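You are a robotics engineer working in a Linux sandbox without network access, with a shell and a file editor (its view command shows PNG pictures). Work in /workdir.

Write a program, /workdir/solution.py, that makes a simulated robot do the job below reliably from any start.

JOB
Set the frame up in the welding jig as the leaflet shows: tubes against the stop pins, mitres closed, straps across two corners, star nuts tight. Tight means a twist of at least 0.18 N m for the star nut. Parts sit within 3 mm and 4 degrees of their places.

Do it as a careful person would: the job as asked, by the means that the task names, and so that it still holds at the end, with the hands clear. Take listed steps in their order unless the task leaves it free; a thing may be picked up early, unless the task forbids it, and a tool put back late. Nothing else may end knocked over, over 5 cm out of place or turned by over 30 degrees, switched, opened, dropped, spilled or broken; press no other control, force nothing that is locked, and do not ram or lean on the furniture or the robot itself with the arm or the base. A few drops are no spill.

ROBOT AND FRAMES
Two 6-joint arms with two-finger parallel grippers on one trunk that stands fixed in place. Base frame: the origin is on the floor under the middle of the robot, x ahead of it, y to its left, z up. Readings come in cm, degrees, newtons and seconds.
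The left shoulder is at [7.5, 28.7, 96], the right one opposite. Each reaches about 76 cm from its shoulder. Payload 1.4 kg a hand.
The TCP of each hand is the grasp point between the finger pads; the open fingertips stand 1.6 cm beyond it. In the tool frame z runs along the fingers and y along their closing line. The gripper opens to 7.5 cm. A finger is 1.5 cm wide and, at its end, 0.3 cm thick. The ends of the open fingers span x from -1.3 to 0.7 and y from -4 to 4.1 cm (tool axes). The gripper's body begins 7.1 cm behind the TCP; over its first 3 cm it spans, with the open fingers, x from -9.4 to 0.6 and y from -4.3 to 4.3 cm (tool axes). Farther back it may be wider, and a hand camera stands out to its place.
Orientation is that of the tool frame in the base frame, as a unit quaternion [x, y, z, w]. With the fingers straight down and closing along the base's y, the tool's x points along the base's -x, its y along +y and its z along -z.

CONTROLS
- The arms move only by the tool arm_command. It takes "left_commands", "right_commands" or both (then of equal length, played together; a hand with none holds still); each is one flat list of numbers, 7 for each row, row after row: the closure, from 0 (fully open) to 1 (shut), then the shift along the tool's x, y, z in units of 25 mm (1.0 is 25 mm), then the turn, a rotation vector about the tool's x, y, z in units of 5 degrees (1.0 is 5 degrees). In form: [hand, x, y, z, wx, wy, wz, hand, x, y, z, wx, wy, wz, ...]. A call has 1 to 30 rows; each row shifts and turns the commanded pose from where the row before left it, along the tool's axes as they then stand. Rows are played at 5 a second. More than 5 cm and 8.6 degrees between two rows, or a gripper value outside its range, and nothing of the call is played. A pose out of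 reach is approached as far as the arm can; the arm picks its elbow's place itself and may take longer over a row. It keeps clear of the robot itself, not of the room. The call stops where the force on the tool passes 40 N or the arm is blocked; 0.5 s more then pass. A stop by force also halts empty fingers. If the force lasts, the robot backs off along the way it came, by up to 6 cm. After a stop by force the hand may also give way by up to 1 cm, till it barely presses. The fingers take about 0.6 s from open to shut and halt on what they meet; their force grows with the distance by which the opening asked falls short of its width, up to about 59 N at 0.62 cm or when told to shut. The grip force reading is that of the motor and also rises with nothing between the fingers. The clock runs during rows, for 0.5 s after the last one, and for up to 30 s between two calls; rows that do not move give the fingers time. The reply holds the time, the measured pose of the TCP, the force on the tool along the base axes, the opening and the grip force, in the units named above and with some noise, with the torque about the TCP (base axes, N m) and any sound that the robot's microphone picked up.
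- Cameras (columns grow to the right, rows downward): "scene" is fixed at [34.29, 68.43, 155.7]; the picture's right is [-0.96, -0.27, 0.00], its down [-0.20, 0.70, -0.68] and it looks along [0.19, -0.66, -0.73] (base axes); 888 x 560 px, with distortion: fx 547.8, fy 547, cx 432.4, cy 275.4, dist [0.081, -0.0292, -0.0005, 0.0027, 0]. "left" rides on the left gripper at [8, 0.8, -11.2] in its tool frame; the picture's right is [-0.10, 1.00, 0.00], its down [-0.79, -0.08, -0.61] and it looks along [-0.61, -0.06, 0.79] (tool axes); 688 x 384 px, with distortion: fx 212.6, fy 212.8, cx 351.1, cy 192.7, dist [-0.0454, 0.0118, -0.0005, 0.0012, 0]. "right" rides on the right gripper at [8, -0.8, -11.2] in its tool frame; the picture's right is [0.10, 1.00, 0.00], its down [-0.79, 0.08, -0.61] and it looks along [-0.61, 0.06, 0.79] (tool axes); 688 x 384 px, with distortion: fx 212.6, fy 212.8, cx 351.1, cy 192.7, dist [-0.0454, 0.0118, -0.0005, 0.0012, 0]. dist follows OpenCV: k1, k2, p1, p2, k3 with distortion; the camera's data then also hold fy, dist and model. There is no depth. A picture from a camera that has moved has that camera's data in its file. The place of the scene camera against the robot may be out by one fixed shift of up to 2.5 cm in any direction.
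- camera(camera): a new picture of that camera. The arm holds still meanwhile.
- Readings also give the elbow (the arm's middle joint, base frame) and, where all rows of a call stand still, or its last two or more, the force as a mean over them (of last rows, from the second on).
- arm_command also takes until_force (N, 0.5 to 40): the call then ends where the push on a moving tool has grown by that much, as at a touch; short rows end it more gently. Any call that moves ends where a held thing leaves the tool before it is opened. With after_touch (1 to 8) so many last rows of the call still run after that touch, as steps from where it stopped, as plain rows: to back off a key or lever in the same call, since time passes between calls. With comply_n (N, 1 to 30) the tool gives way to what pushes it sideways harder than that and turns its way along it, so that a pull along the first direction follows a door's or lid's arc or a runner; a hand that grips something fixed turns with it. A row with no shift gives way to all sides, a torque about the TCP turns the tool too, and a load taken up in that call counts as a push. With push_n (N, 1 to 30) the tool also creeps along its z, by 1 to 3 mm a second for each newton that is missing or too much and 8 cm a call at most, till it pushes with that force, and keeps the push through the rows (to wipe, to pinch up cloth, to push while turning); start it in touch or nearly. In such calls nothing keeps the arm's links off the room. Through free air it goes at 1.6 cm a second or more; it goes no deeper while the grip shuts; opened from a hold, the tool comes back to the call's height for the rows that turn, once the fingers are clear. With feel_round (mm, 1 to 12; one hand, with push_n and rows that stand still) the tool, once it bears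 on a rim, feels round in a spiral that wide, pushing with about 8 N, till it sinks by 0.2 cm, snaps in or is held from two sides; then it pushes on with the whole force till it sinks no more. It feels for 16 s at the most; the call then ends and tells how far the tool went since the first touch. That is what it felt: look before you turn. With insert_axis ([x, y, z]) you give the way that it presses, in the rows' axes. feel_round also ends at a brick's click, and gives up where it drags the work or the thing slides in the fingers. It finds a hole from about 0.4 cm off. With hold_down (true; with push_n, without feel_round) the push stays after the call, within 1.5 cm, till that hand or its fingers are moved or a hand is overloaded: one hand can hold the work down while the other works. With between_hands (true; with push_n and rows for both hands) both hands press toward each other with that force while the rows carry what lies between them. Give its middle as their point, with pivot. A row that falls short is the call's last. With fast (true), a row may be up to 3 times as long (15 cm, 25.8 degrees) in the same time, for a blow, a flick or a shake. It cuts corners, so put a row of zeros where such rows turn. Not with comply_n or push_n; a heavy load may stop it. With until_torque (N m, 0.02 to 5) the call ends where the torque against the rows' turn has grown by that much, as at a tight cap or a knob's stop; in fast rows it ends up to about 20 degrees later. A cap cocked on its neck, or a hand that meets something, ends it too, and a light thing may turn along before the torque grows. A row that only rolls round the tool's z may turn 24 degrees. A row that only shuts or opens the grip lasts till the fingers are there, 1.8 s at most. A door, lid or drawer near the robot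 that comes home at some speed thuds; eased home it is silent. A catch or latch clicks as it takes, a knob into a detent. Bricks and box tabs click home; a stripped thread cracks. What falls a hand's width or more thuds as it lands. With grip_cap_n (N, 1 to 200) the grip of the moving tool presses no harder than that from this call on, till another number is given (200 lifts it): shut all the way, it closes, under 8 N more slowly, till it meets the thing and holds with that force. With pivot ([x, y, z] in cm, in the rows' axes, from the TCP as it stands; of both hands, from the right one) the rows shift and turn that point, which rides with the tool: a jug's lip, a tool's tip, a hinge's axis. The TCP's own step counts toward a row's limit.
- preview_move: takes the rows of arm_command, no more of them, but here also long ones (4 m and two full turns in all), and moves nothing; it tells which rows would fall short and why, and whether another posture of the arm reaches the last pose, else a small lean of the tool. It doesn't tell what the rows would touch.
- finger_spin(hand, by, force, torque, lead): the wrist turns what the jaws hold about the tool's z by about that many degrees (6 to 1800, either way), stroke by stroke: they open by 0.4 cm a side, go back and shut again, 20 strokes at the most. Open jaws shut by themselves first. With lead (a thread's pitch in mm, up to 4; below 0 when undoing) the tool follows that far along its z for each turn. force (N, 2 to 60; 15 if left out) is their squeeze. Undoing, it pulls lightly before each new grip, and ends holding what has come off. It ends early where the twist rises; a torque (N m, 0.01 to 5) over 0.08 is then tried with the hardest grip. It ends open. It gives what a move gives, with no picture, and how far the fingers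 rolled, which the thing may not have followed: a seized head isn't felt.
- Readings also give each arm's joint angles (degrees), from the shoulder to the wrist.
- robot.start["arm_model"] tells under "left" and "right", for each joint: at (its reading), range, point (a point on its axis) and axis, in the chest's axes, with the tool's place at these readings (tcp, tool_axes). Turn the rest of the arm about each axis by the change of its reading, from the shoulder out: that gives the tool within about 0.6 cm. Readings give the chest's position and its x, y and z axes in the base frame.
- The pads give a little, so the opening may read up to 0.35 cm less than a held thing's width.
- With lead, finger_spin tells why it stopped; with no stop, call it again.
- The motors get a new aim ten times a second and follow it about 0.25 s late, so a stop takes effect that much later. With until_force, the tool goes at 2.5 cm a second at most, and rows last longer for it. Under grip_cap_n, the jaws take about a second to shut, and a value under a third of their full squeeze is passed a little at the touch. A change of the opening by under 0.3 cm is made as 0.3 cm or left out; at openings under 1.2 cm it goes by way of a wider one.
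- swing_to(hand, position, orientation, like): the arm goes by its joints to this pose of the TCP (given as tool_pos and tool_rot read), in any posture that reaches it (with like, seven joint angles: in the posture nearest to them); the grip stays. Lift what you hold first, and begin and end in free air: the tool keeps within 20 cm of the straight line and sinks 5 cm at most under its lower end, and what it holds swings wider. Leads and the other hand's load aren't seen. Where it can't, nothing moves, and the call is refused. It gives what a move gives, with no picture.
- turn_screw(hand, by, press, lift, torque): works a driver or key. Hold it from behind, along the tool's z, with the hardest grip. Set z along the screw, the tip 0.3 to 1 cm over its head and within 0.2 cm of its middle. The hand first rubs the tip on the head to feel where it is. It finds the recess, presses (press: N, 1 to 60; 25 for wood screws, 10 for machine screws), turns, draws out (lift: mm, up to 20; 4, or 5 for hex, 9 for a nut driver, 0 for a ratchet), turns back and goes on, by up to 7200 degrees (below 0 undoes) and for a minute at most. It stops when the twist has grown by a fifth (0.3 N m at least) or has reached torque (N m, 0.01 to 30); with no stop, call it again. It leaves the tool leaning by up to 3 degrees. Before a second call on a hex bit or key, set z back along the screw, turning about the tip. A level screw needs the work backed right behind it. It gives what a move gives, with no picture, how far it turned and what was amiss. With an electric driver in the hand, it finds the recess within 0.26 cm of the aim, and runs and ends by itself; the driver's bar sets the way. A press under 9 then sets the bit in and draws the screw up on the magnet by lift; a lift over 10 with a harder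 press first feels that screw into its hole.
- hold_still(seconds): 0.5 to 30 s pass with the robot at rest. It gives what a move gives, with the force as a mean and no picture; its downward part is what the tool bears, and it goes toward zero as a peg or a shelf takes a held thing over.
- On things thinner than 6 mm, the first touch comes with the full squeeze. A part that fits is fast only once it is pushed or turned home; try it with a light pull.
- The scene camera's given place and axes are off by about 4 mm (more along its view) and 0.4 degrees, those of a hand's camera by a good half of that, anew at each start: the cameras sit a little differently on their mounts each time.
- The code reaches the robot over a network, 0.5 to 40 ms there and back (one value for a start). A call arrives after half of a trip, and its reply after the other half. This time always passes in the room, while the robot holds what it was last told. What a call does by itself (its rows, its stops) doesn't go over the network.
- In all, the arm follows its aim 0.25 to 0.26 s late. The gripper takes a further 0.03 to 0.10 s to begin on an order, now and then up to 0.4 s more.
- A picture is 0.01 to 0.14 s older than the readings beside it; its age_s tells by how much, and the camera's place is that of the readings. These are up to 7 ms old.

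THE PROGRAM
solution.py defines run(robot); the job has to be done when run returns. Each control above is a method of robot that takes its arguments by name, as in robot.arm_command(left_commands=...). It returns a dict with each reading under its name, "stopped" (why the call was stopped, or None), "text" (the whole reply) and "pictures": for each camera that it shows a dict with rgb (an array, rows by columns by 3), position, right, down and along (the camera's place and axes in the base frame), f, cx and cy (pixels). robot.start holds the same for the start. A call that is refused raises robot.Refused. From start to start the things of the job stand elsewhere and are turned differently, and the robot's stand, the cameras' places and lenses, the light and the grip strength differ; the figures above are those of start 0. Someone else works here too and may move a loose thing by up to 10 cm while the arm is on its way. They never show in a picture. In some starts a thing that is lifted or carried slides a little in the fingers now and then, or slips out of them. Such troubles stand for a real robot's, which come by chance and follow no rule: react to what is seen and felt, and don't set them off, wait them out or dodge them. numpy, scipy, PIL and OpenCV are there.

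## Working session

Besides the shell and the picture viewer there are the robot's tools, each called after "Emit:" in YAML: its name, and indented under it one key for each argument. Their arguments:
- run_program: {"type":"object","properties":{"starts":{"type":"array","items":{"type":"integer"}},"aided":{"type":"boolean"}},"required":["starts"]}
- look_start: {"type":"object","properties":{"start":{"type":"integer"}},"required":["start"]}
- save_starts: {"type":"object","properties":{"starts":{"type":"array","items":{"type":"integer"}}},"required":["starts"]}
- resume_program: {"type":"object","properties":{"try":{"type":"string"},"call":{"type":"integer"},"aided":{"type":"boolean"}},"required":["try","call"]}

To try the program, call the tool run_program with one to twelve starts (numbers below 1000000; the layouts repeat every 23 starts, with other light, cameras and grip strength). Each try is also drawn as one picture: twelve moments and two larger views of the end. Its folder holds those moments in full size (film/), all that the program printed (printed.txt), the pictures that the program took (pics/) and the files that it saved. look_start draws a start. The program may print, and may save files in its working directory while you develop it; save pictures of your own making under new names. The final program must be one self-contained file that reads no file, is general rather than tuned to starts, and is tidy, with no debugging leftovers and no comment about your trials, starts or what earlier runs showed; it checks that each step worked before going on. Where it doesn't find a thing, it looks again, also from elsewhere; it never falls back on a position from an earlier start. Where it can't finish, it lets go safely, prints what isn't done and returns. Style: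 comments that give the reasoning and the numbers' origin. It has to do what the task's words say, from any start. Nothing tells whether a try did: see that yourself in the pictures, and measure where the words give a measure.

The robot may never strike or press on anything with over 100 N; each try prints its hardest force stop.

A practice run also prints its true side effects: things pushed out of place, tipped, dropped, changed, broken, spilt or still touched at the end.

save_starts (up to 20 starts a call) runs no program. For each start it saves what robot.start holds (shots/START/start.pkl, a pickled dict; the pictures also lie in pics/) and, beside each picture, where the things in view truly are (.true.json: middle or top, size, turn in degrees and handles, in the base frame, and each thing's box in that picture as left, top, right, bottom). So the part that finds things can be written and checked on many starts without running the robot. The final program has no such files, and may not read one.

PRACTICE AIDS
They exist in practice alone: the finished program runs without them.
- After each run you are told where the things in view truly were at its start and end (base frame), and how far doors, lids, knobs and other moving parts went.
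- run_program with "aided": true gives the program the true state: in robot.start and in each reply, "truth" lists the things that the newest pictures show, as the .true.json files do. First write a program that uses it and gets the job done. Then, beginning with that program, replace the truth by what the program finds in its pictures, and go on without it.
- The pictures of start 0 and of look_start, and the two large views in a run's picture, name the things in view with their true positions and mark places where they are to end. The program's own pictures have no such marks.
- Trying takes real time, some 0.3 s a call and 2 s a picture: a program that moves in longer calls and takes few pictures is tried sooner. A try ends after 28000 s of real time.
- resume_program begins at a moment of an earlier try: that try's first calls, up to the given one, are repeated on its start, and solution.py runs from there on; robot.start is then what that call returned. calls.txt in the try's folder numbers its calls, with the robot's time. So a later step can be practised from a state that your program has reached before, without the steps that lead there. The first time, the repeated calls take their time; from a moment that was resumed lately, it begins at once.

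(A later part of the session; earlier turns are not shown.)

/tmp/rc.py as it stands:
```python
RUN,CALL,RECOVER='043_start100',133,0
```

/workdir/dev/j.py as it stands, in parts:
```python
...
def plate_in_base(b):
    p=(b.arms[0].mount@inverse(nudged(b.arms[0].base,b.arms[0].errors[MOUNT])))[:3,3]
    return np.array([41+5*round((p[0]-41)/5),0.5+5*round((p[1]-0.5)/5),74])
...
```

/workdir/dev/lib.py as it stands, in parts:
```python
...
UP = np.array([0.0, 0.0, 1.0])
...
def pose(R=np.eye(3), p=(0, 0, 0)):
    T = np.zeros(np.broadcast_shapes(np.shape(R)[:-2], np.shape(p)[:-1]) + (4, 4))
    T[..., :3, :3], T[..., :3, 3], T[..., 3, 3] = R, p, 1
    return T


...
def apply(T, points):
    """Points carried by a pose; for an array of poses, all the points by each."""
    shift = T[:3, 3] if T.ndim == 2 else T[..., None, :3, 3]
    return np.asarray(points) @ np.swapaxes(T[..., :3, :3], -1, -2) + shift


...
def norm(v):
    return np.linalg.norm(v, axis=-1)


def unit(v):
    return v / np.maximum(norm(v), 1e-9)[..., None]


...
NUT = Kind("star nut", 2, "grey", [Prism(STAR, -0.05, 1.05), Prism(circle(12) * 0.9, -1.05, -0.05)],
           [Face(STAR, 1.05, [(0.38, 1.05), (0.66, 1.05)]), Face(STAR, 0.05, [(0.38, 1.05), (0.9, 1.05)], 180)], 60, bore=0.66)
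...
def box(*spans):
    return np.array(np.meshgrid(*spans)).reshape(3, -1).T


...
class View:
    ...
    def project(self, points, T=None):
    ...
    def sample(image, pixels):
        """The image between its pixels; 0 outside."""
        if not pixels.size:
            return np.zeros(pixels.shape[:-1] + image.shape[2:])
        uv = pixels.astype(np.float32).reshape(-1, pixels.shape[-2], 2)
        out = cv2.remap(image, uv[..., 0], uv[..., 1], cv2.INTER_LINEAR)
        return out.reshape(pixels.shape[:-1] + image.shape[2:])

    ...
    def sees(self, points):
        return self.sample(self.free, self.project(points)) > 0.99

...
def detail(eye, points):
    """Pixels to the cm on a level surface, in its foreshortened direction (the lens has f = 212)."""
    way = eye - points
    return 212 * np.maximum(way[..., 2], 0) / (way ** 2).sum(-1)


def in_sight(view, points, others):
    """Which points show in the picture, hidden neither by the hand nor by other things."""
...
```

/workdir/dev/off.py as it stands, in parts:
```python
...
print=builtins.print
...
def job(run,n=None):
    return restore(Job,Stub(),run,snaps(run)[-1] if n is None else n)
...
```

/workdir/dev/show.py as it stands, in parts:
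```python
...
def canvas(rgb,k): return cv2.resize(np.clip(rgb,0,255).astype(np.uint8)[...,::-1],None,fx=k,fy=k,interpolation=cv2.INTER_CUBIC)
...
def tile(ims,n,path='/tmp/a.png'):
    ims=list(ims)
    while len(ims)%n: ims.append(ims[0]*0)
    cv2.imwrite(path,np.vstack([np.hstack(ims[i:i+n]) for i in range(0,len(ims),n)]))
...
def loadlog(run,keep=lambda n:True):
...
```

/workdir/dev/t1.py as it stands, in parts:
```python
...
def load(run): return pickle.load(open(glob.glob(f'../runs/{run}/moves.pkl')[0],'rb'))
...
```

```bash
cd /workdir; cat src/70_job.py src/90_run.py
```

```text
# ---------------------------------------------------------------- the job

class Place:
    """Where a part belongs.

    A part with a depth is joined to a hole or stud so high over its pose.  A tube comes down
    aside of its pose, clear of the pins and of the tubes before it, and then slides home.
    """

    def __init__(self, name, kind, T, depth=None, aside=(0, 0, 0)):
        self.name, self.kind, self.T, self.depth, self.aside = name, kind, T, depth, np.array(aside)
        self.corrections, self.tight = 0, False

    def guesses(self):
        """The poses, with their priors, from which a part that is here will be found."""
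        if self.kind is not NUT:
            return [(self.T, RESTING)]
        return [(flat(*self.T[:2, 3], z, yaw), ON_STUD) for z in np.linspace(NUT_SEATED, NUT_STARTED, 3) for yaw in (0, 20, 40)]


# A nut slips 9 mm down its stud before the thread takes, and is then six turns off the strap.
NUT_SEATED, NUT_STARTED, THREAD_PITCH = PLATE_TOP + 4.02, PLATE_TOP + 4.78, 0.125
TWIST = 0.35            # N m; as the stop comes late the nut gets about 0.6, well over the 0.18 asked
PATIENCE = 14           # troubles after which the job is given up
STROKE = 170            # degrees that fit into one call


def leaflet_steps():
    """The places to fill, step by step.  The tubes are 2 cm square and the pins' heads 2.5 cm thick."""
    tube, strap = PLATE_TOP + 1, PLATE_TOP + 2.5
    return [
        [Place(f"stop pin at ({x}, {y})", PIN, flat(x, y, PLATE_TOP + 1.2), 2.0)
         for x, y in ((2.5, 12.5), (-2.5, 12.5), (-7.5, 7.5), (-7.5, -7.5))],
        [Place("left tube", SHORT, flat(0, 10.25, tube), aside=(0, -0.3, 0))],
        [Place("near tube", LONG, flat(-5.25, 0, tube, 90), aside=(0.25, -0.6, 0))],
        [Place("far tube", LONG, flat(5.25, 0, tube, -90), aside=(0.2, -0.3, 0))],
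        [Place("right tube", SHORT, flat(0, -10.25, tube, 180), aside=(0, -0.35, 0))],
        [Place(f"{side} strap", STRAP, flat(*stud, strap, 45), 2.7) for side, stud in zip(("left", "right"), STUDS)],
        [Place(f"{side} star nut", NUT, flat(*stud, NUT_STARTED), 0.95) for side, stud in zip(("left", "right"), STUDS)],
    ]


class Job(Hands):
    """Works through the leaflet's steps, always going by what was last seen."""

    def __init__(self, robot):
        super().__init__(robot)
        self.steps = leaflet_steps()
        self.places = sum(self.steps, [])
        self.likely = [(place.kind, *guess) for place in self.places for guess in place.guesses()]
        self.checked = None             # the kind of part before which the jig was last looked over
        self.troubles = 0
        self.attempt, self.mishaps = None, []       # the arm and the tool's pose being gone for, and those that failed

    def occupant(self, place):
        """The part that is at a place, or so near that it need not be lifted again."""
        for part in self.parts:
            if part.kind is place.kind:
                if offset(part, place.T) < (0.3 if part.kind is PIN else 1.0):
                    return part

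    def filled(self, place):
        """Parts are asked to be within 3 mm; half of that is aimed at, with more allowed after each try."""
        part = self.occupant(place)
        if not part or part.kind in (PIN, NUT) or any(nut.tight for nut in self.steps[-1]):
            return bool(part)           # these cannot be shifted, and what is clamped is not forced
        covered = place.kind in TUBES and any(self.occupant(strap) for strap in self.steps[-2])
        return offset(part, place.T) < 0.17 + 0.05 * place.corrections + 0.1 * covered

    # ---- placing

    def fill(self, places):
        """Does the first leg of the cheapest way to fill one of the places."""
        kind, ways = places[0].kind, []
        taken = [self.occupant(place) for place in self.places]
        if any(self.occupant(place) for place in places):
            places = [place for place in places if self.occupant(place)][:1]
            parts = [self.occupant(places[0])]
        else:
            parts = [part for part in self.parts if part.kind is kind and part not in taken]
            # One that has strayed onto the plate comes first, as it may be in the way of the others.
            parts = [part for part in parts if over_plate(apply(part.T, kind.points)).any()
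                     and part.place[2] > 1.3] or parts
        for part in parts:
            relief = self.relief(part)
            ways.append(plan_legs(self.arms, part, [place.T for place in places],
                                  lambda: resting_places(kind, relief, self.spots(6, 0, 5.5)), relief, self.mishaps))
        legs = min(ways, key=lambda way: way[0])[1]
        if legs:
            self.carry(legs[0], next((place for place in places if place.T is legs[0][3].part.T), None))
        elif parts[0] in taken:         # it stays as it is unless that is too far out
            places[0].corrections += 1
        else:
            self.shove(parts[0])
            self.troubles += 1

    def carry(self, leg, place):
        """Takes a part from one stop to the next, which is a place in the jig or only a rest."""
        start, which, grip, end = leg
        arm, part = self.arms[which], start.part
        taken, put = (stop.cost[which, grip].argmin() for stop in (start, end))
        self.attempt = arm, start.tools[grip, taken]
        self.travel(arm, arm.joints(shifted(start.tools[grip, taken], HOVER * UP)), start.opening(grip, taken))
        seen = self.sight(arm, part)
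        lies_near = place and self.occupant(place) is part
        if lies_near:
            if self.filled(place):
                return
            place.corrections += 1
        self.grasp(arm, part, seen, grip)
        T = arm.tool() if lies_near else end.tools[grip, put]
        goal, opening = most_like(end.part.T @ end.grips.alike, T @ arm.load.T), end.opening(grip, put)
        if not lies_near:
            self.lift(arm)
            self.attempt = arm, T
            if end.grips.topples[grip]:
                return self.topple(arm, T, goal[2, 3] + part.kind.bottom, opening)
            aside = place.aside if place else 0
            self.bring(arm, goal, aside)
            depth = place.depth if place else 2.0 * (part.kind is PIN and in_plate(goal))
            self.enter(arm, goal, depth) if depth else self.lower(arm, goal, aside)
        if place and place.kind not in (PIN, NUT):
            self.slide_home(arm, goal)
        self.release(arm, goal, opening)

    # ---- tightening

    def longest_stroke(self, nut):
        """An arm, the tool's pose at the start of its best clockwise stroke on the seated nut, and that stroke's arc.

        Where upright fingers are out of reach, leaning ones go round the stud's axis.
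        """
        grips, relief = GRIPS[NUT], self.relief(nut)
        T = grips.tools(Part(NUT, flat(*nut.place[:2], NUT_SEATED)))[0]
        T = np.tile(T[:, ::-1], (1, 2, 1, 1))
        step, strokes = 720 / T.shape[1], []
        roomy = np.array([relief.room(apply(row, hand_points(NUT_WIDTH + 1.8))) > 0.3 for row in T])
        for arm in self.arms:
            play = np.minimum(arm.play(T), arm.play(shifted(T, HOVER * UP)) + 2)
            even = abs(np.diff(arm.joints(T), axis=1)).max(-1) < 2.5 * step
            for least in (3, 5):
                good = roomy & (play > least)
                for poses, row in zip(T, good[:, 1:] & good[:, :-1] & even):
                    for run, in ndimage.find_objects(ndimage.label(row)[0]):
                        spare = max(run.stop - run.start - int(STROKE / step), 0)
                        first, last = run.start + spare // 2, run.stop - (spare + 1) // 2
                        arc, lean = (last - first) * step, np.degrees(np.arccos(-poses[0, 2, 2]))
                        # Nearly stretched, the arm wavers; so joint travel in hand is worth a shorter stroke.
                        strokes.append((arc - lean + spare / 10 + 10 * least, arm, poses[first], arc))
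        if not strokes:
            raise Trouble("no hand can turn the nut")
        return max(strokes, key=lambda stroke: stroke[0])[1:]

    def nut_height(self, arm, nut, place):
        """Measures how far a nut on its stud still is over the strap."""
        view = self.look(arm)
        seen = max((fit_part([view], Part(NUT, T), self.others(nut), prior) for T, prior in place.guesses()),
                   key=lambda part: part.share)
        print("   nut", seen.place, round(seen.place[2] - NUT_SEATED, 2), round(seen.share, 2))  #DBG
        if not is_there(seen):
            self.forget(nut)
            raise Trouble("the nut is not on its stud")
        nut.T = seen.T
        return seen.place[2] - NUT_SEATED

    def tighten(self, place):
        """Runs a nut down stroke by stroke till it resists."""
        nut = self.occupant(place)
        axis = pose(p=(*place.T[:2, 3], 0))
        nut.T[:2, 3] = axis[:2, 3]
        arm, start, arc = self.longest_stroke(nut)
        print("   stroke", arm.side, arc, np.degrees(np.arccos(-start[2, 2])))  #DBG
        opening = NUT_WIDTH + 1.8

        def hand(turned, height):
            return shifted(axis @ pose(turn(2, -turned)) @ inverse(axis) @ start, np.multiply.outer(height, UP))

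        self.travel(arm, arm.joints(hand(0, HOVER)), opening)
        height = self.nut_height(arm, nut, place)
        arm.settle(hand(0, HOVER), 0.2)
        arm.glide(hand(0, height), 5)
        ahead, back = arc * eased(int(arc / 6.4) + 1), arc * (1 - eased(int(arc / 6.4) + 1))
        for _ in range(int(9 * 360 / arc)):
            arm.settle(hand(0, height), 0.25, tries=2)
            arm.grip(0)
            if abs(arm.opening - NUT_WIDTH) > 0.45:
                raise Trouble("the fingers do not close on the nut")
            height = max(height - THREAD_PITCH * arc / 360, 0)
            try:
                # The aim sinks 2 mm more than the thread does, which presses lightly for it to take.
                arm.follow(arm.joints(hand(ahead, height - 0.2)), free=False, until_torque=TWIST)
                turned = arc
            except Stopped as stop:
                turned = wrap(heading(start[:3, 1]) - heading(arm.tool()[:3, 1]))
                print("   ", stop, turned, height)  #DBG
                if self.resists(arm, hand, turned):
                    self.let_go(arm, opening)
                    place.tight = self.nut_height(arm, nut, place) < 0.25
                    if not place.tight:
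                        raise Trouble("the nut resists before it is down on the strap")
                    return
            print("   turned", gap(hand(turned, height), arm.tool()), np.array(arm.reply[arm.side + "_ft_torque"]))  #DBG
            arm.grip(opening)
            arm.follow(arm.joints(hand(back[back < turned + 1], height)))
        raise Trouble("the nut does not get tight")

    def resists(self, arm, hand, turned):
        """Whether the gripped nut stands a steady twist, as the motors' torque shows it."""
        height = arm.tool()[2, 3] - hand(turned, 0)[2, 3]
        for ahead in range(3, 16, 2):
            arm.send([arm.joints(hand(turned + ahead, height))] * 4)
            twist = arm.reply[arm.side + "_ft_torque"][2]
            print("   resists", ahead, twist, gap(hand(turned, height), arm.tool()))  #DBG
            if twist > 0.45:
                return True
        return False

    # ---- the whole

    def check_jig(self):
        """Measures all that is in the jig once more, from three sides."""
        self.review(self.look_over(np.array([place.T[:3, 3] for place in self.places]), 3, 10))

    def advance(self):
        """Does the next thing that is to be done; says whether there was one."""
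        for step in self.steps:
            if places := [place for place in step if not self.filled(place)]:
                kind = places[0].kind
                if kind in (STRAP, NUT) and self.checked is not kind:
                    self.checked = kind
                    self.check_jig()
                elif kind in self.missing():
                    self.search(np.zeros(3))
                    if kind in self.missing():
                        raise Trouble(f"a {kind.name} was not found")
                else:
                    self.fill(places)
                return True
        for place in self.steps[-1]:
            if not place.tight:
                self.tighten(place)
                return True
        self.check_jig()
        return False

    def recover(self):
        """Gets the hand empty and clear, then looks what has become of the things near it."""
        if self.busy:
            place = self.busy.tool()[:3, 3]
            self.empty_hand()
            self.search(place)

    def work(self):
        self.survey()
        upset = False
        for _ in range(80):             # an untroubled job takes 16 to 25 rounds
            try:
                if upset:
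                    self.recover()
                    upset = False
                if not self.advance():
                    break
                self.attempt = None
            except Trouble as trouble:
                print("Trouble:", trouble)
                upset, self.troubles = True, self.troubles + 1
                self.mishaps, self.attempt = self.mishaps + [self.attempt] * bool(self.attempt), None
            if self.troubles > PATIENCE:
                break
        self.withdraw()

    def withdraw(self):
        """Takes the empty hands back to where they began."""
        for step in (self.empty_hand, self.park, lambda: [arm.swing(arm.home) for arm in self.arms]):
            try:
                step()
            except Trouble as trouble:
                print("Trouble:", trouble)

    def done(self, place):
        """Whether a place was last seen filled within the 3 mm and 4 degrees that are asked."""
        part = self.occupant(place)
        if not part or part.kind in (PIN, NUT):
            return bool(part) and (part.kind is PIN or place.tight)
        miss = gap(part.T, place.T)
        return norm(miss[:3]) < 0.3 and abs(wrap(miss[5], 180)) < 4

    def left_undone(self):
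        return [place.name for place in self.places if not self.done(place)]


def run(robot):
    job = Job(robot)
    job.work()
    undone = job.left_undone()
    print("Not done: " + ", ".join(undone) if undone else "The frame is set up and both nuts are tight.")
```

```bash
cd /workdir/dev; cat x4.py; echo ------; cat x5.py; echo -----; cat off.py; echo ----; cat inj.py; echo ---; cat j.py; cat build.sh
```

```text
# replay logged searches: x4.py KIND run...
from off import *
import re,sys,pickle,time
from off import _TN
def cases(run):
    lines=open(f'/workdir/runs/{run}/dbg.txt').read().split('\n'); start=None; k=0; out=[]
    for i,l in enumerate(lines):
        if m:=re.match(r'(RECOVER|SHOVE|TOPPLE|LEG|TIGHTEN) \[(\d+)',l): start=int(m[2]); k=0
        if m:=re.search(r'picked out; missing (.*) \[(\d+) ',l):
            k+=1; j=i+1
            while j<len(lines) and lines[j].startswith(('   FOUND','   MISSING')): j+=1
            if start and j>i+1: out.append((start,int(m[2]),k,[x.strip() for x in lines[i+1:j]]))
    return out
def replay(run,names):
    LL=pickle.load(open(f'/workdir/runs/{run}/log.pkl','rb')); b=job(run); o=plate_in_base(b); tot=[0,0,0]
    for start,n,k,res in cases(run):
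        if not any(nm in r for r in res for nm in names): continue
        cnt=(3,6,12,26)[min(k,4)-1]; ns=[e['n'] for e in LL if start<e['n']<=n][-cnt:]
        views=loadlog(run,lambda x:x in ns); tr=[t for v in views for t in v.e['truth']]
        old=views[-1].parts; b.parts=[p for p in old if (m:=true_of(b,p,tr))=='' or norm(np.array(re.search(r'\[(.*?)\]',m)[1].split(),float))<1 or not any(v.sees(p.place[None])[0] and detail(v.T[:3,3],p.place)>5 for v in views)]
        keep=list(b.parts); b.dropped=set(b.missing()); b.likely=b.likely[:22]
        aims=np.array([v.ground([(344,150)],1.5)[0] for v in views]); mid=np.median(aims,0)[:2]; t=time.process_time()
        b.pick_out(views,*((mid,(22,22)) if k<3 else (mid,(30,36)) if k==3 else ((5,0),(37,70))),(0.15,0.1,0.05,0)[min(k,4)-1])
        s=[]
        for p in b.parts:
            if p not in keep:
                m=true_of(b,p,tr); ok=m and norm(np.array(re.search(r'\[(.*?)\]',m)[1].split(),float))<1.2; tot[0 if ok else 1]+=1
                s.append(f"{'ok' if ok else 'PHANTOM'} {p.kind.name} {p.place.round(1)} {p.fit:.2f}/{p.seen} {m[m.find('tilt'):]}")
        for kind in set(b.missing()):
            seen=[(np.array(t['centre'])-o,t['tilt']) for t in tr if t['name']==_TN[kind.name]]
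            seen={(*p.round().tolist(),tl,round(max(detail(v.T[:3,3],p)*v.sees(p[None])[0] for v in views))) for p,tl in seen if not any(q.kind is kind and norm(q.place-p)<1.6 for q in b.parts)}
            s.append(f'missing {kind.name} {seen}'); tot[2]+=any(x[-1]>=4 for x in seen)
        if VERB: print(run[-3:],n,k,'; '.join(s),f'{time.process_time()-t:.0f}s',flush=True)
    print(run,'ok, phantom, missed',tot,flush=True)
import lib; lib.print=lambda *a:None
VERB=True
if __name__=='__main__':
    for run in sys.argv[2:]: replay(run,sys.argv[1].split(','))
------
from off import *
import pickle
ims=[]
for run,lo,hi,p in (('049_start106',553,567,(-11.1,7.9,1.9)),('049_start106',649,664,(-11.1,7.9,1.9)),('049_start108',640,648,(1.9,-31.6,1.05)),('049_start108',710,721,(1.9,-31.6,1.05)),('049_start105',440,456,(7.5,11.9,3.8)),('049_start106',638,649,(6.3,2.2,4.5))):
    views=loadlog(run,lambda n:lo<n<=hi)[-3:]; p=np.array(p); others=JIG+[q for q in views[-1].parts if q.kind is not NUT]; vs=finest(views,p); res=[]
    for R,prior in [(np.eye(3),RESTING),(turn(0,180),RESTING)]+[(R,TUMBLED) for R in slanted(45,45)+slanted(90,45)]:
        for yaw in (0,30):
            f=fit_part(vs,Part(NUT,pose(R@turn(2,yaw),p)),others,prior,(7,6,3,2,2)); res.append((f.fit,f,prior))
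    res.sort(key=lambda r:-r[0]); pl=[r for r in res if plausible(r[1],r[2],others)]
    print(run,hi,len(vs),[(round(r[0],2),r[1].seen,r[1].place.round(1).tolist(),round(r[1].T[2,2],1)) for r in pl[:4]])
    f=(pl or res)[0][1]
    for v in (vs*3)[:3]:
        im=canvas(v.rgb*1.3,4); cam=inverse(f.T)@v.T
        pts=np.concatenate([pr.edges(cam[:3,3]) for pr in NUT.prisms],1)[0]; w=apply(f.T,pts); w=w[in_sight(v,w,others+[f])]; dots(im,v.project(w),4,(0,255,0),1.2)
        u=v.project(f.place[None])[0]*4; s=int(4*212*3.5/norm(v.T[:3,3]-p)); ims.append(cv2.resize(cv2.getRectSubPix(im,(2*s,2*s),tuple(map(float,u))),(220,220)))
tile(ims,6)
-----
from show import *
import glob,os
class Stub:
    Refused=Exception
    def __init__(s,start=None): s.start=start
os.chdir('/tmp'); exec(open('/workdir/dev/spy.py').read()); os.chdir('/workdir/dev'); exec(open('/workdir/dev/h.py').read())
print=builtins.print
def snaps(run): return sorted(int(f.split('snap')[1][:-4]) for f in glob.glob(f'/workdir/runs/{run}/snap*.pkl'))
def job(run,n=None):
    return restore(Job,Stub(),run,snaps(run)[-1] if n is None else n)
def relief_image(b,k=1):
    h=b.relief().heights[...,0]; return cv2.applyColorMap(np.clip(h*25,0,255).astype(np.uint8),cv2.COLORMAP_TURBO)[150:450,200:700][::-1,::-1]
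_j=open('/workdir/dev/j.py').read(); exec(_j[_j.index('def plate_in_base'):_j.index('def wrapm')])
----
_rng=np.random.default_rng(int(time.time()*1e3)%2**31); _P={PIN:.2,LONG:.3,SHORT:.35,STRAP:.45,NUT:.5}; _count={}
_send=Arm.send; _travel=Bench.travel
def _inj_travel(b,arm,q,opening=None):
    L=arm.load; arm.slip=bool(L and L.lifted and _count.get(L.kind,0)<2 and _rng.random()<_P[L.kind] and b.troubles<PATIENCE-4 and b.attempt)
    try: _travel(b,arm,q,opening)
    finally: arm.slip=False
def _inj_send(a,aims,openings=None,**k):
    if getattr(a,'slip',False):
        a.slip=False; n=int(_rng.integers(2,max(min(len(aims)-5,14),3))); _count[a.load.kind]=_count.get(a.load.kind,0)+1
        _send(a,aims[:n+2],[0]*n+[a.load.width+1.5]*2); a.aim=None
        raise Stopped(f'INJ {a.load.kind.name} row {n}/{len(aims)} z{(a.tool()@a.load.T)[2,3]:.0f}')
    return _send(a,aims,openings,**k)
Arm.send=_inj_send; Bench.travel=_inj_travel; PATIENCE=18
---
CHAT=False
def plate_in_base(b):
    p=(b.arms[0].mount@inverse(nudged(b.arms[0].base,b.arms[0].errors[MOUNT])))[:3,3]
    return np.array([41+5*round((p[0]-41)/5),0.5+5*round((p[1]-0.5)/5),74])
_TN={'stop pin':'red stop pin','long tube':'long mitred tube','short tube':'short mitred tube','strap':'corner strap','star nut':'star nut','pin holder':'stop pin holder'}
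def true_of(b,p,tr):
    c=[t for t in tr if t['name']==_TN[p.kind.name]]
    if not c: return ''
    o=plate_in_base(b); t=min(c,key=lambda t:norm(t['centre']-o-p.place)); mid=apply(p.T,(0,0,-1.0 if p.kind is PIN else 0))
    return f"true-belief {t['centre']-o-mid} tilt {t['tilt']} vs {np.degrees(np.arccos(np.clip(p.T[2,2],-1,1))):.0f}"+(f" yaw {wrap(t['yaw']-heading(p.T[:3,0]),180):.1f}" if p.kind not in(PIN,NUT) else '')
def wrapm(cls,name,before=None,after=None):
    f=getattr(cls,name)
    def g(self,*a,**k):
        if before: before(self,*a,**k)
        r=f(self,*a,**k)
        if after: after(self,*a,**k)
        return r
    setattr(cls,name,g)
def clock(b): return f"[{b.arms[0].robot.n} {b.arms[0].robot.clock:.0f}s cpu{time.process_time():.0f}]"
wrapm(Job,'carry',lambda b,leg,place:print('LEG',clock(b),describe(b,leg),place and place.name))
wrapm(Job,'advance',snap)
wrapm(Job,'recover',lambda b:(print('RECOVER',clock(b)),snap(b)))
wrapm(Job,'tighten',lambda b,p:print('TIGHTEN',clock(b)))
wrapm(Job,'pick_out',None,lambda b,*a:print('   picked out; missing',[k.name for k in b.missing()],clock(b)))
wrapm(Job,'survey',None,lambda b:print('   parts',[(p.kind.name[:6],p.place.round(0).tolist(),round(float(p.fit),2)) for p in b.parts]))
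wrapm(Job,'inspect',None,lambda b,a:a.robot.truth and print('      ',true_of(b,Part(a.load.kind,a.tool()@a.load.T),a.robot.truth)))
def finish(b):
    say('END',clock(b),'troubles',b.troubles,'undone',len(b.left_undone()),b.left_undone()[:2])
PATIENCE=12
def run(robot):
    b=Job(Spy(robot))
    try: b.work(); finish(b)
    finally: dump()
import resource
def finish(b):
    say('END',clock(b),'troubles',b.troubles,'undone',len(b.left_undone()),b.left_undone()[:2],resource.getrusage(0).ru_maxrss//1000,'MB')
wrapm(Job,'shove',lambda b,p:say('SHOVE',clock(b),p.kind.name,p.place.round(0),p.T[2,:3].round(1)))
wrapm(Job,'topple',lambda b,*a:say('TOPPLE',clock(b)))
_po=Job.pick_out
def _po2(b,views,*a):
    old=list(b.parts); _po(b,views,*a); tr=[t for e in LOG[-len(views):] for t in e['truth']]
    if len(old)>3:
        for p in b.parts:
            if p not in old: print('   FOUND',p.kind.name,p.place,p.T[2,:3],round(p.fit,2),true_of(b,p,tr))
        for k in set(b.missing()): print('   MISSING',k.name,{(*(np.array(t['centre'])-plate_in_base(b)).round(0).tolist(),t['tilt']) for t in tr if t['name']==_TN[k.name]})
Job.pick_out=_po2
#!/bin/bash
# build.sh [main-file]: library + spy + given main (or the real one, without the debug lines)
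cd /workdir
if [ -n "$1" ]; then cat src/[0-8]*.py dev/spy.py "$@" > solution.py; else cat src/*.py | grep -v '#DBG$' > solution.py; fi
cat src/[0-8]*.py > dev/lib.py
python3 -m py_compile solution.py
```

```bash
cd /workdir; dev/build.sh dev/h.py dev/j.py; cd dev; (timeout 560 python3 x4.py pin,tube,strap 049_start104 049_start105 049_start106 > /tmp/x4a.txt 2>&1 &) ; timeout 560 python3 x4.py pin,tube,strap 049_start107 049_start108 049_start109 > /tmp/x4b.txt 2>&1; sleep 5; cut -c1-200 /tmp/x4a.txt /tmp/x4b.txt
```

```text
104 103 1 ok stop pin [15.4  2.7  1.2] 0.54/208 tilt 90 vs 90 1s
104 181 1 ok short tube [-6.9 24.3  1. ] 0.95/162 tilt 0 vs 0 yaw -0.4 3s
104 269 1 ok long tube [-13.8  -4.5   1. ] 0.94/229 tilt 0 vs 0 yaw 0.5 5s
104 328 1 ok short tube [ 0.3 26.   1. ] 0.94/150 tilt 0 vs 0 yaw 0.1 4s
104 403 1 ok strap [  0.1 -16.2   3. ] 0.90/64 tilt 5 vs 6 yaw 0.3; missing star nut {(1.0, -20.0, 1.0, 0, 9)} 5s
049_start104 ok, phantom, missed [5, 0, 1]
105 79 1 ok stop pin [  1.1 -30.5   1.2] 0.65/158 tilt 90 vs 90 1s
105 228 1 PHANTOM long tube [3.  2.9 3.5] 0.70/202 tilt 90 vs 157 yaw 0.3 5s
105 240 1 PHANTOM long tube [3.7 0.9 3.6] 0.67/226 tilt 90 vs 90 yaw -0.0 4s
105 248 2 missing long tube {(3.0, -1.0, 4.0, 90, 10)} 6s
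105 263 3 ok long tube [ 2.9 -1.   3.6] 0.90/284 tilt 90 vs 90 yaw -0.0 6s
105 280 1 ok long tube [2.1 0.6 3.6] 0.95/233 tilt 180 vs 0 yaw 0.2 5s
049_start105 ok, phantom, missed [3, 2, 1]
106 58 1 ok stop pin [ 14.3 -36.6   1.2] 0.66/158 tilt 90 vs 90 1s
106 122 1 ok stop pin [  4.  -16.3   1.2] 0.54/176 tilt 90 vs 90 1s
106 165 1 ok stop pin [-10.4 -32.    1.2] 0.54/144 tilt 90 vs 90 1s
106 225 1 ok stop pin [-16.  -40.2   1.2] 0.64/223 tilt 90 vs 90 1s
106 264 1 ok short tube [-4.4 28.   1. ] 0.93/131 tilt 0 vs 0 yaw 0.2 3s
106 372 1 ok short tube [-10.6 -25.7   1. ] 0.93/155 tilt 0 vs 0 yaw 0.5 4s
106 488 1 ok strap [ -6.2 -19.9   0.5] 0.89/192 tilt 0 vs 0 yaw 0.0 1s
049_start106 ok, phantom, missed [7, 0, 0]
107 176 1 ok short tube [-3.4 19.4  1. ] 0.93/132 tilt 90 vs 90 yaw 0.4 3s
107 197 1 ok short tube [ 3.6 17.8  1. ] 0.91/124 tilt 90 vs 90 yaw 0.2 3s
107 222 1 ok short tube [-4.  37.1  1. ] 0.95/108 tilt 0 vs 0 yaw -0.2 3s
107 260 1 ok long tube [ 7.3 22.6  2.6] 0.98/151 tilt 8 vs 8 yaw 0.4 4s
107 316 1 missing long tube {(15.0, 17.0, 1.0, 90, 8)} 4s
107 329 1 ok long tube [15.  22.3  1. ] 0.95/244 tilt 90 vs 90 yaw 0.2 4s
107 344 1 ok long tube [12.2 22.2  1.2] 0.97/81 tilt 90 vs 88 yaw -0.2 3s
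107 373 1 ok long tube [-1.9 31.   1. ] 0.96/234 tilt 90 vs 90 yaw 0.3 3s
107 396 1 ok long tube [-2.9 30.8  1. ] 0.96/221 tilt 180 vs 0 yaw -0.5 4s
107 446 1 ok short tube [ 2.1 31.2  1. ] 0.93/142 tilt 0 vs 0 yaw 0.0 3s
049_start107 ok, phantom, missed [9, 0, 1]
108 131 1 ok stop pin [ 11.  -16.4   1.2] 0.61/164 tilt 180 vs 180 1s
108 146 1 PHANTOM stop pin [ 19.  -21.2   1.8] 0.75/46  0s
108 162 1 PHANTOM stop pin [ 19.6 -20.7   1.2] 0.66/250  1s
108 174 1 PHANTOM stop pin [ 19.7 -20.    1.2] 0.61/166  1s
108 194 1 PHANTOM stop pin [ 19.9 -20.9   1.2] 0.69/254  1s
108 207 1 ok stop pin [ 19.5 -21.4   1.2] 0.63/228 tilt 180 vs 180 1s
108 220 1 ok stop pin [ 17.  -17.7   1.2] 0.66/252 tilt 180 vs 180 1s
108 235 1 ok stop pin [ 15.4 -14.8   1.2] 0.68/167 tilt 180 vs 180 1s
108 258 1 PHANTOM stop pin [ 15.1 -14.3   1.2] 0.64/205  1s
108 345 1 ok short tube [-1.2 17.7  2.2] 0.89/104 tilt 92 vs 84 yaw 0.3 3s
108 384 1 ok short tube [-13.7  12.6   1. ] 0.87/54 tilt 0 vs 0 yaw -0.4 2s
108 398 1 ok short tube [-13.5  12.6   1. ] 0.87/141 tilt 0 vs 0 yaw -0.2 3s
108 486 1 PHANTOM short tube [-6.3 18.3  1. ] 0.71/88 tilt 90 vs 90 yaw 0.1 4s
108 512 1 ok short tube [-10.7 -28.9   1. ] 0.96/138 tilt 180 vs 0 yaw 0.3 5s
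049_start108 ok, phantom, missed [8, 6, 0]
109 63 1 PHANTOM stop pin [  1.  -30.3   1.2] 0.87/15 tilt 90 vs 90 1s
109 105 1 ok stop pin [ 12.  -23.2   1.2] 0.63/127 tilt 90 vs 90 1s
109 126 1 ok stop pin [ 15.  -26.6   1.2] 0.74/143 tilt 90 vs 90; ok stop pin [  0.9 -30.3   1.1] 0.65/72 tilt 90 vs 85 1s
109 171 1 ok stop pin [-14.9 -16.5   1.2] 0.64/158 tilt 90 vs 90 1s
109 192 1 ok stop pin [-14.7 -16.1   1.2] 0.66/218 tilt 90 vs 90 1s
109 216 1 ok stop pin [-13.6 -24.9   1.2] 0.62/240 tilt 90 vs 90 1s
109 299 1 ok stop pin [ 11.9 -24.    1.2] 0.67/121 tilt 90 vs 90 1s
109 318 1 ok stop pin [ 12.  -26.4   1.2] 0.63/191 tilt 90 vs 90 1s
109 333 1 ok stop pin [ 12.5 -23.6   1.2] 0.53/122 tilt 90 vs 90 1s
109 352 1 ok stop pin [ 12.9 -22.1   1.2] 0.56/218 tilt 90 vs 90 1s
109 447 1 ok long tube [16.7 35.1  1. ] 0.96/282 tilt 0 vs 0 yaw 0.1 3s
049_start109 ok, phantom, missed [11, 1, 0]
```

```bash
cd /workdir/dev; cat show.py; cat res.sh; cat h.py | head -60; cat spy.py
```

```text
from lib import *
import pickle
np.set_printoptions(suppress=True,precision=2,linewidth=200)
def canvas(rgb,k): return cv2.resize(np.clip(rgb,0,255).astype(np.uint8)[...,::-1],None,fx=k,fy=k,interpolation=cv2.INTER_CUBIC)
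def dots(im,uv,k,col=(0,255,0),r=1):
    for u,v in uv.reshape(-1,2):
        if abs(u)<2000 and abs(v)<2000: cv2.circle(im,(int(((u+.5)*k-.5)*16),int(((v+.5)*k-.5)*16)),int(r*16),col,-1,cv2.LINE_AA,4)
def tile(ims,n,path='/tmp/a.png'):
    ims=list(ims)
    while len(ims)%n: ims.append(ims[0]*0)
    cv2.imwrite(path,np.vstack([np.hstack(ims[i:i+n]) for i in range(0,len(ims),n)]))
def mkview(e):
    v=View(e['pic']); v.T=e['T']; v.paint(v.free,hand_solids(e['opening']),e['lens'],2); v.tool=v.T@inverse(e['lens']); v.doubt=e.get('doubt',np.eye(6)*.01); return v
KINDS={k.name:k for k in (PIN,LONG,SHORT,STRAP,NUT,HOLDER)}
def loadlog(run,keep=lambda n:True):
    import glob
    out=[]
    for e in pickle.load(open(sorted(glob.glob(f'/workdir/runs/{run}*/log.pkl'),key=len)[0],'rb')):
        if not keep(e['n']): continue
        e['pic']['rgb']=cv2.imdecode(e['pic']['rgb'],1)
        v=mkview(e); v.tints=tint_maps(v,e['wood']); v.e=e; v.n=e['n']; v.parts=[Part(KINDS[k],T) for k,T in e['parts']]
        v.load=e['load'] and Part(KINDS[e['load'][0]],v.tool@e['load'][1]); out.append(v)
    return out
def overlay(v,parts=(),k=1,holes=True):
    im=canvas(v.rgb,k)
    if holes: dots(im,v.project(HOLES),k,(0,255,0),1)
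    for p in parts:
        cam=inverse(p.T)@v.T
        pts=np.concatenate([pr.edges(cam[:3,3]) for pr in p.kind.prisms] if p.kind is PIN else [(f:=max(p.kind.faces,key=lambda face: face.normal@(p.T[2,:3]+0.7*unit(cam[:3,3])))).rim,f.circles],1)[0]
        dots(im,v.project(pts,cam),k,(255,255,0),.5+.25*k)
    cv2.putText(im,f"{v.n} h{v.e['holes']}",(5,20),0,.6,(0,0,255),2)
    return im
#!/bin/bash
# res.sh RUN CALL [recover]
cd /workdir; echo "RUN,CALL,RECOVER='$1',$2,${3:-0}" > /tmp/rc.py; dev/build.sh dev/h.py dev/j.py /tmp/rc.py dev/jr.py
PIN_GOALS=[flat(x,y,PLATE_TOP+1.2) for x,y in ((2.5,12.5),(-2.5,12.5),(-7.5,7.5),(-7.5,-7.5))]
def state(a,goal,tag):
    r=a.reply; P=a.tool()@a.load.T; tip=apply(P,(0,0,a.load.kind.bottom))-apply(goal,(0,0,a.load.kind.bottom))
    print(f'   [{a.robot.n}]',tag,'tip',tip,'rot',gap(goal,P)[3:],'F',np.array(r[a.side+'_contact_force']),'M',np.array(r[a.side+'_ft_torque']),'open',a.opening,r['stopped'] or '')
def describe(b,leg):
    a,arm,g,c=leg; G=a.grips.taking[0][g]; out=f"{'LR'[arm]} {a.part.kind.name} p{np.degrees(np.arctan2(-G[2,0],-G[2,2])):.0f} t{np.degrees(np.arcsin(G[2,1])):.0f}"
    for s in (a,c):
        k=s.cost[arm,g].argmin(); T=s.tools[g,k]; out+=f" {s.part.place} lean{np.degrees(np.arccos(-T[2,2])):.0f} j{b.arms[arm].play(T):.0f} r{s.room[g,k]:.1f}"
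    return out
def truth(a,name):
    print('   truth',[(t['centre'],t['yaw'],t['tilt']) for t in a.robot.truth if name in t['name'] and 'holder' not in t['name']])

def quick(b,sides):
    global CHAT
    CHAT=False; views=[]
    for a in b.arms: a.swing(b.waiting(a))
    for a in b.arms: views+=b.find_jig(a)
    for a in b.arms:
        if a.side in sides:
            pts=b.spots(3,1.5,2); pts=pts[(a.sign*pts[:,1]>10)&(abs(pts[:,1])<52)]; had=np.zeros(len(pts))
            views+=[b.look_at(a,pts,had,5) for _ in range(3)]
    b.find_bounds(views); b.pick_out(views,(5,0),(27,58))
def best_leg(b,kind,goals,done=()):
    best=(np.inf,)
    for p in b.parts:
        if p.kind is kind and p not in done:
            rel=b.relief(p); c,legs=plan_legs(b.arms,p,goals,lambda:resting_places(kind,rel,b.spots(6,0,5)),rel)
            if c<best[0]: best=(c,legs)
    print('LEG',round(best[0],2),len(best[1]),describe(b,best[1][0])); return best[1]
def raw(a,rows,**opt):
    t=a.reply['clock']; r=a.note(a.robot.arm_command(**{a.side+'_commands':list(map(float,np.ravel(rows)))},**opt)); a.aim=None
    print('   raw',opt.keys(),round(r['clock']-t,1),'s:',' / '.join(l for l in r['text'].split('\n') if not l.startswith(('left_','right_','clock','chest','truth')))[:400])
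    return r
import pickle,time
np.set_printoptions(suppress=True,precision=2,linewidth=200)
LOG=[]; TRUTH={}
import builtins
_dbg=open('dbg.txt','w',buffering=1)
def say(*a): builtins.print(*a); builtins.print(*a,file=_dbg)
def print(*a):
    builtins.print(*a,file=_dbg)
    if a and str(a[0]).startswith(('Trouble','SLID')): builtins.print(' '.join(map(str,a)).replace('Trouble: ','! ')[:110])
class Spy:
    def __init__(s,robot): s.r=robot; s.start=robot.start; s.Refused=robot.Refused; s.n=0; s.truth=[]; s.clock=0; s.reply=None
    def __getattr__(s,k):
        f=getattr(s.r,k)
        def g(**kw):
            s.n+=1; r=f(**kw); s.reply=r; s.clock=r.get('clock',s.clock)
            if k=='camera':
                s.last=r['pictures'][kw['camera']]; s.truth=r.get('truth',[])
            return r
        return g
_look=Bench.look
def _spy_look(self,arm):
    pre=arm.tool(); q0=arm.q; v=_look(self,arm); r=arm.robot
    if CHAT: print(f'  [{r.n}] look {arm.side} holes {getattr(v,"holes",0)} corr',gap(pre,arm.tool()),'sd',np.sqrt(np.diag(v.doubt_at(arm.tool()[:3,3]))))
    pic=dict(r.last); pic['rgb']=cv2.imencode('.png',pic['rgb'])[1] if KEEP else None
    LOG.append(dict(n=r.n,side=arm.side,pic=pic,T=v.T,lens=arm.lens(),opening=arm.opening,truth=r.truth,holes=getattr(v,'holes',0),
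        parts=[(p.kind.name,p.T) for p in self.parts],load=arm.load and (arm.load.kind.name,arm.load.T),wood=arm.wood,doubt=v.doubt,q=arm.q))
    v.n=r.n
    return v
Bench.look=_spy_look; KEEP=True
MOVES=[]
def dump(): pickle.dump(LOG,open('log.pkl','wb')); pickle.dump(MOVES,open('moves.pkl','wb'))
CHAT=True
_follow=Arm.follow
def _spy_follow(self,path,*a,**k):
    q0=self.q; r=_follow(self,path,*a,**k); miss=self.q-path[-1]
    MOVES.append(dict(side=self.side,n=self.robot.n,q0=q0,path=np.array(path),q=self.q,free=k.get('free',True),load=self.load and (self.load.kind.name,self.load.T),
        F=self.reply[self.side+'_contact_force'],M=self.reply[self.side+'_ft_torque'],aim=backward(self.aim)))
    if CHAT and abs(miss).max()>0.6: print(f'  [{self.robot.n}] miss',miss,'rows',len(path),'peak',abs(np.diff(np.r_[[q0],path],axis=0)).max(0).round(1))
    return r
Arm.follow=_spy_follow
_KINDS={k.name:k for k in (PIN,LONG,SHORT,STRAP,NUT,HOLDER)}
def plain(o):
    if isinstance(o,Part): return ('Part',{k:(v.name if isinstance(v,Kind) else v) for k,v in o.__dict__.items() if not isinstance(v,(Part,Stop))})
    return o
def unplain(o):
    if isinstance(o,tuple) and o[0]=='Part':
        p=Part(_KINDS[o[1]['kind']],o[1]['T']); p.__dict__.update({k:v for k,v in o[1].items() if k!='kind'}); return p
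    return o
def snap(b):
    n=b.arms[0].robot.n
    d=dict(arms=[{k:plain(v) for k,v in a.__dict__.items() if k not in('robot','field','reply')} for a in b.arms],parts=[plain(p) for p in b.parts],
           backdrop=b.backdrop.astype(np.float16),busy=b.busy and b.arms.index(b.busy),n=n,extra={k:v for k,v in b.__dict__.items() if k in('troubles','area')},likely=[(k.name,T) for k,T,p in b.likely if p is RESTING],dropped=[k.name for k in b.dropped],places=[(p.corrections,p.tight) for p in getattr(b,'places',[])],checked=getattr(b,'checked',None) and b.checked.name)
    pickle.dump(d,open(f'snap{n}.pkl','wb'))
def restore(cls,robot,run,n):
    d=pickle.load(open(f'/workdir/runs/{run}/snap{n}.pkl','rb')); r=Spy(robot); now=robot.start
    r.start=pickle.load(open(f'/workdir/shots/{int(run.split("start")[1])%23}/start.pkl','rb')); b=cls(r); r.n=n
    for a,s in zip(b.arms,d['arms']): a.__dict__.update({k:unplain(v) for k,v in s.items()}); a.reply=now
    b.parts=[unplain(p) for p in d['parts']]; b.backdrop=d['backdrop'].astype(np.float32); b.busy=None if d['busy'] is None else b.arms[d['busy']]
    b.__dict__.update(d['extra'])
    for p,(c,t) in zip(getattr(b,'places',[]),d.get('places',[])): p.corrections,p.tight=c,t
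    b.likely+=[(_KINDS[k],T,RESTING) for k,T in d.get('likely',[])[10:]]; b.dropped={_KINDS[k] for k in d.get('dropped',[])}
    b.checked=_KINDS.get(d.get('checked')); return b
```

```bash
cd /workdir/dev; cat > y1.py <<'E'
# crops of nuts by their true places, from all logged runs with truth
from off import *
import pickle,glob
ims=[]; seen=set()
for d in sorted(glob.glob('/workdir/runs/04[3-9]*/log.pkl')):
    run=d.split('/')[-2]
    L=pickle.load(open(d,'rb'))
    tl={}
    for e in L:
        for t in e.get('truth') or []:
            if t['name']=='star nut' and t['tilt']>8 and not e.get('load'): tl.setdefault((*np.round(t['centre']).tolist(),t['tilt']),[]).append(e['n'])
    if tl: print(run,{k:(v[0],v[-1],len(v)) for k,v in tl.items() if len(v)>2})
print(L[-1].keys())
E
python3 y1.py
```

```text
049_start105 {(34.0, -17.0, 76.0, 45): (435, 618, 49)}
049_start106 {(35.0, 28.0, 76.0, 90): (548, 667, 35)}
049_start108 {(48.0, -21.0, 75.0, 180): (644, 721, 17)}
049_start109 {(48.0, 0.0, 76.0, 45): (626, 716, 31)}
dict_keys(['n', 'side', 'pic', 'T', 'lens', 'opening', 'truth', 'holes', 'parts', 'load', 'wood', 'doubt', 'q'])
```

```bash
cd /workdir/dev; cat > y2.py <<'E'
from off import *
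ims=[]
for run,lo,hi,p in (('049_start105',434,620,(34,-17,76)),('049_start106',547,668,(35,28,76)),('049_start108',643,722,(48,-21,75)),('049_start109',625,717,(48,0,76))):
    b=job(run); o=plate_in_base(b); views=loadlog(run,lambda n:lo<n<=hi)
    p=next(np.array(t['centre'])-o for v in views for t in v.e['truth'] if t['name']=='star nut' and norm(np.array(t['centre'])-p)<1.5)
    vs=sorted((v for v in views if v.sees(p[None])[0]),key=lambda v:-detail(v.T[:3,3],p))
    print(run,p,[round(float(detail(v.T[:3,3],p)),1) for v in vs[:14:2]])
    for v in (vs[:14:2]*7)[:7]:
        im=canvas(v.rgb*1.3,4); u=v.project(p[None])[0]*4; s=int(4*212*4/norm(v.T[:3,3]-p)); ims.append(cv2.resize(cv2.getRectSubPix(im,(2*s,2*s),tuple(map(float,u))),(190,190)))
tile(ims,7)
E
python3 y2.py
```

```text
049_start105 [-11.9 -32.7   1.5] [8.7, 6.9, 6.4, 6.1, 4.0, 3.5, 3.3]
049_start106 [-11.1   7.9   1.9] [8.2, 6.7, 6.1, 5.7, 5.5, 4.8, 3.9]
049_start108 [  1.9 -31.6   1. ] [8.3, 7.2, 5.9, 4.8, 4.6, 4.0]
049_start109 [  1.7 -20.1   1.5] [9.6, 6.0, 4.5, 4.0, 3.2]
```

View /tmp/a.png

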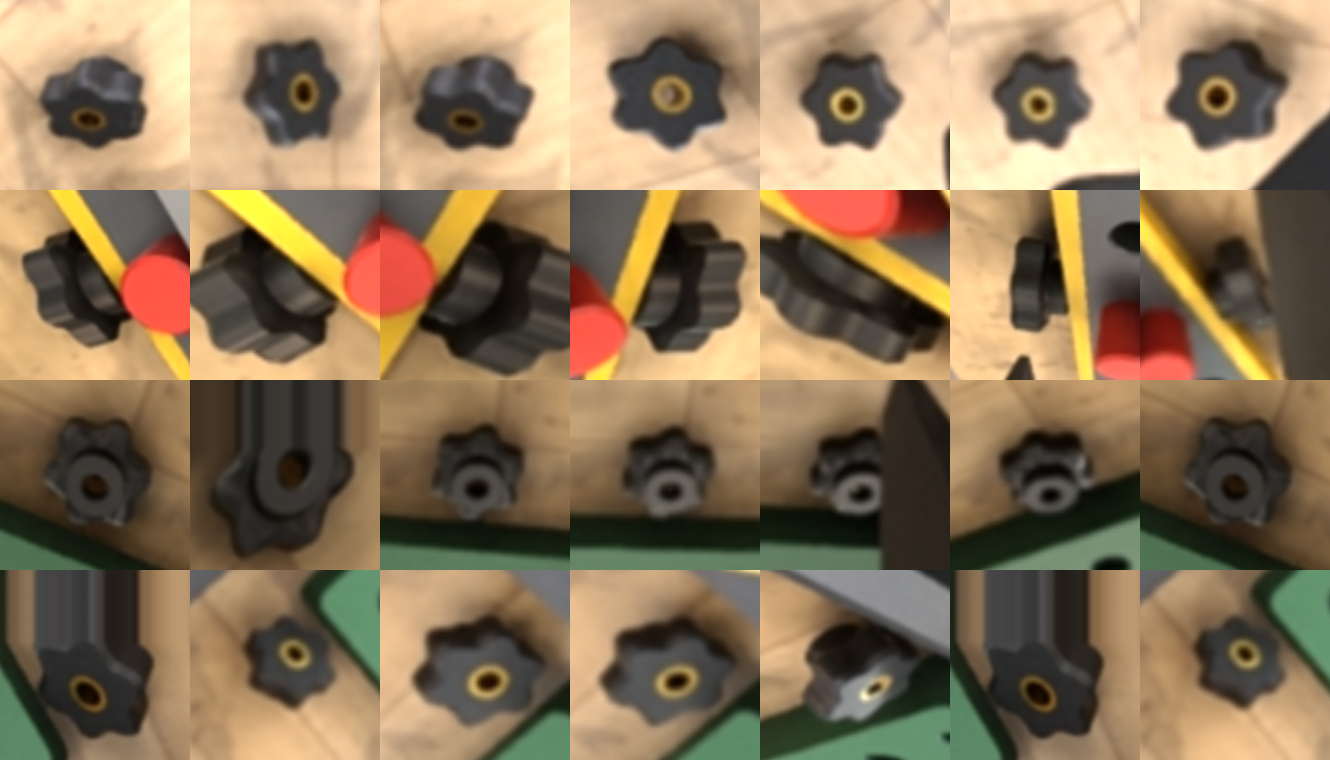

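```bash
cd /workdir/dev; cat > y3.py <<'E'
from off import *
import pickle,glob
disc=box(np.linspace(-1,1,9),np.linspace(-1,1,9),0); disc=disc[norm(disc)<1.01]
def brass(v,T,side):
    pts=apply(T,disc+side*1.05*UP); return float(v.sample(v.tints['yellow'],v.project(pts)).mean())
for run in ['049_start104','049_start105','049_start106','049_start107','049_start108','049_start109','048_start114','048_start116','048_start121','048_start101']:
    out=[]
    for v in loadlog(run,lambda n:n<60 or n%4==0):
        for p in v.parts:
            if p.kind is NUT and p.T[2,2]>0.99 and in_sight(v,apply(p.T,disc+1.05*UP),[q for q in v.parts if q is not p]+([v.load] if v.load else [])).all():
                d=detail(v.T[:3,3],p.place); f=unit(v.T[:3,3]-p.place)[2]
                if d>4 and f>.5: out.append((brass(v,p.T,1),d))
    out=np.array(out); print(run,len(out),np.percentile(out[:,0],(0,5,25,50,95)))
p=np.array((1.9,-31.6,1.05))
print([(round(brass(v,pose(np.eye(3),p),1),2),round(float(detail(v.T[:3,3],p)))) for v in loadlog('049_start108',lambda n:643<n<722) if v.sees(p[None])[0]])
E
python3 y3.py
```

```text
049_start104 4 [0.1  0.11 0.13 0.16 0.22]
049_start105 13 [0.01 0.04 0.15 0.18 0.35]
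049_start106 11 [0.05 0.1  0.16 0.22 0.34]
049_start107 5 [0.22 0.24 0.29 0.29 0.32]
049_start108 13 [0.11 0.17 0.24 0.3  0.34]
049_start109 14 [0.   0.12 0.2  0.24 0.36]
048_start114 10 [0.03 0.12 0.26 0.27 0.36]
048_start116 5 [0.29 0.3  0.34 0.35 0.41]
048_start121 6 [0.3  0.3  0.32 0.38 0.42]
048_start101 7 [0.22 0.24 0.29 0.31 0.36]
[(0.0, 7), (0.03, 8), (0.0, 6), (0.0, 7), (0.03, 7), (0.0, 5), (0.0, 5), (0.0, 4), (0.0, 5), (0.0, 4), (0.0, 5), (0.0, 4)]
```

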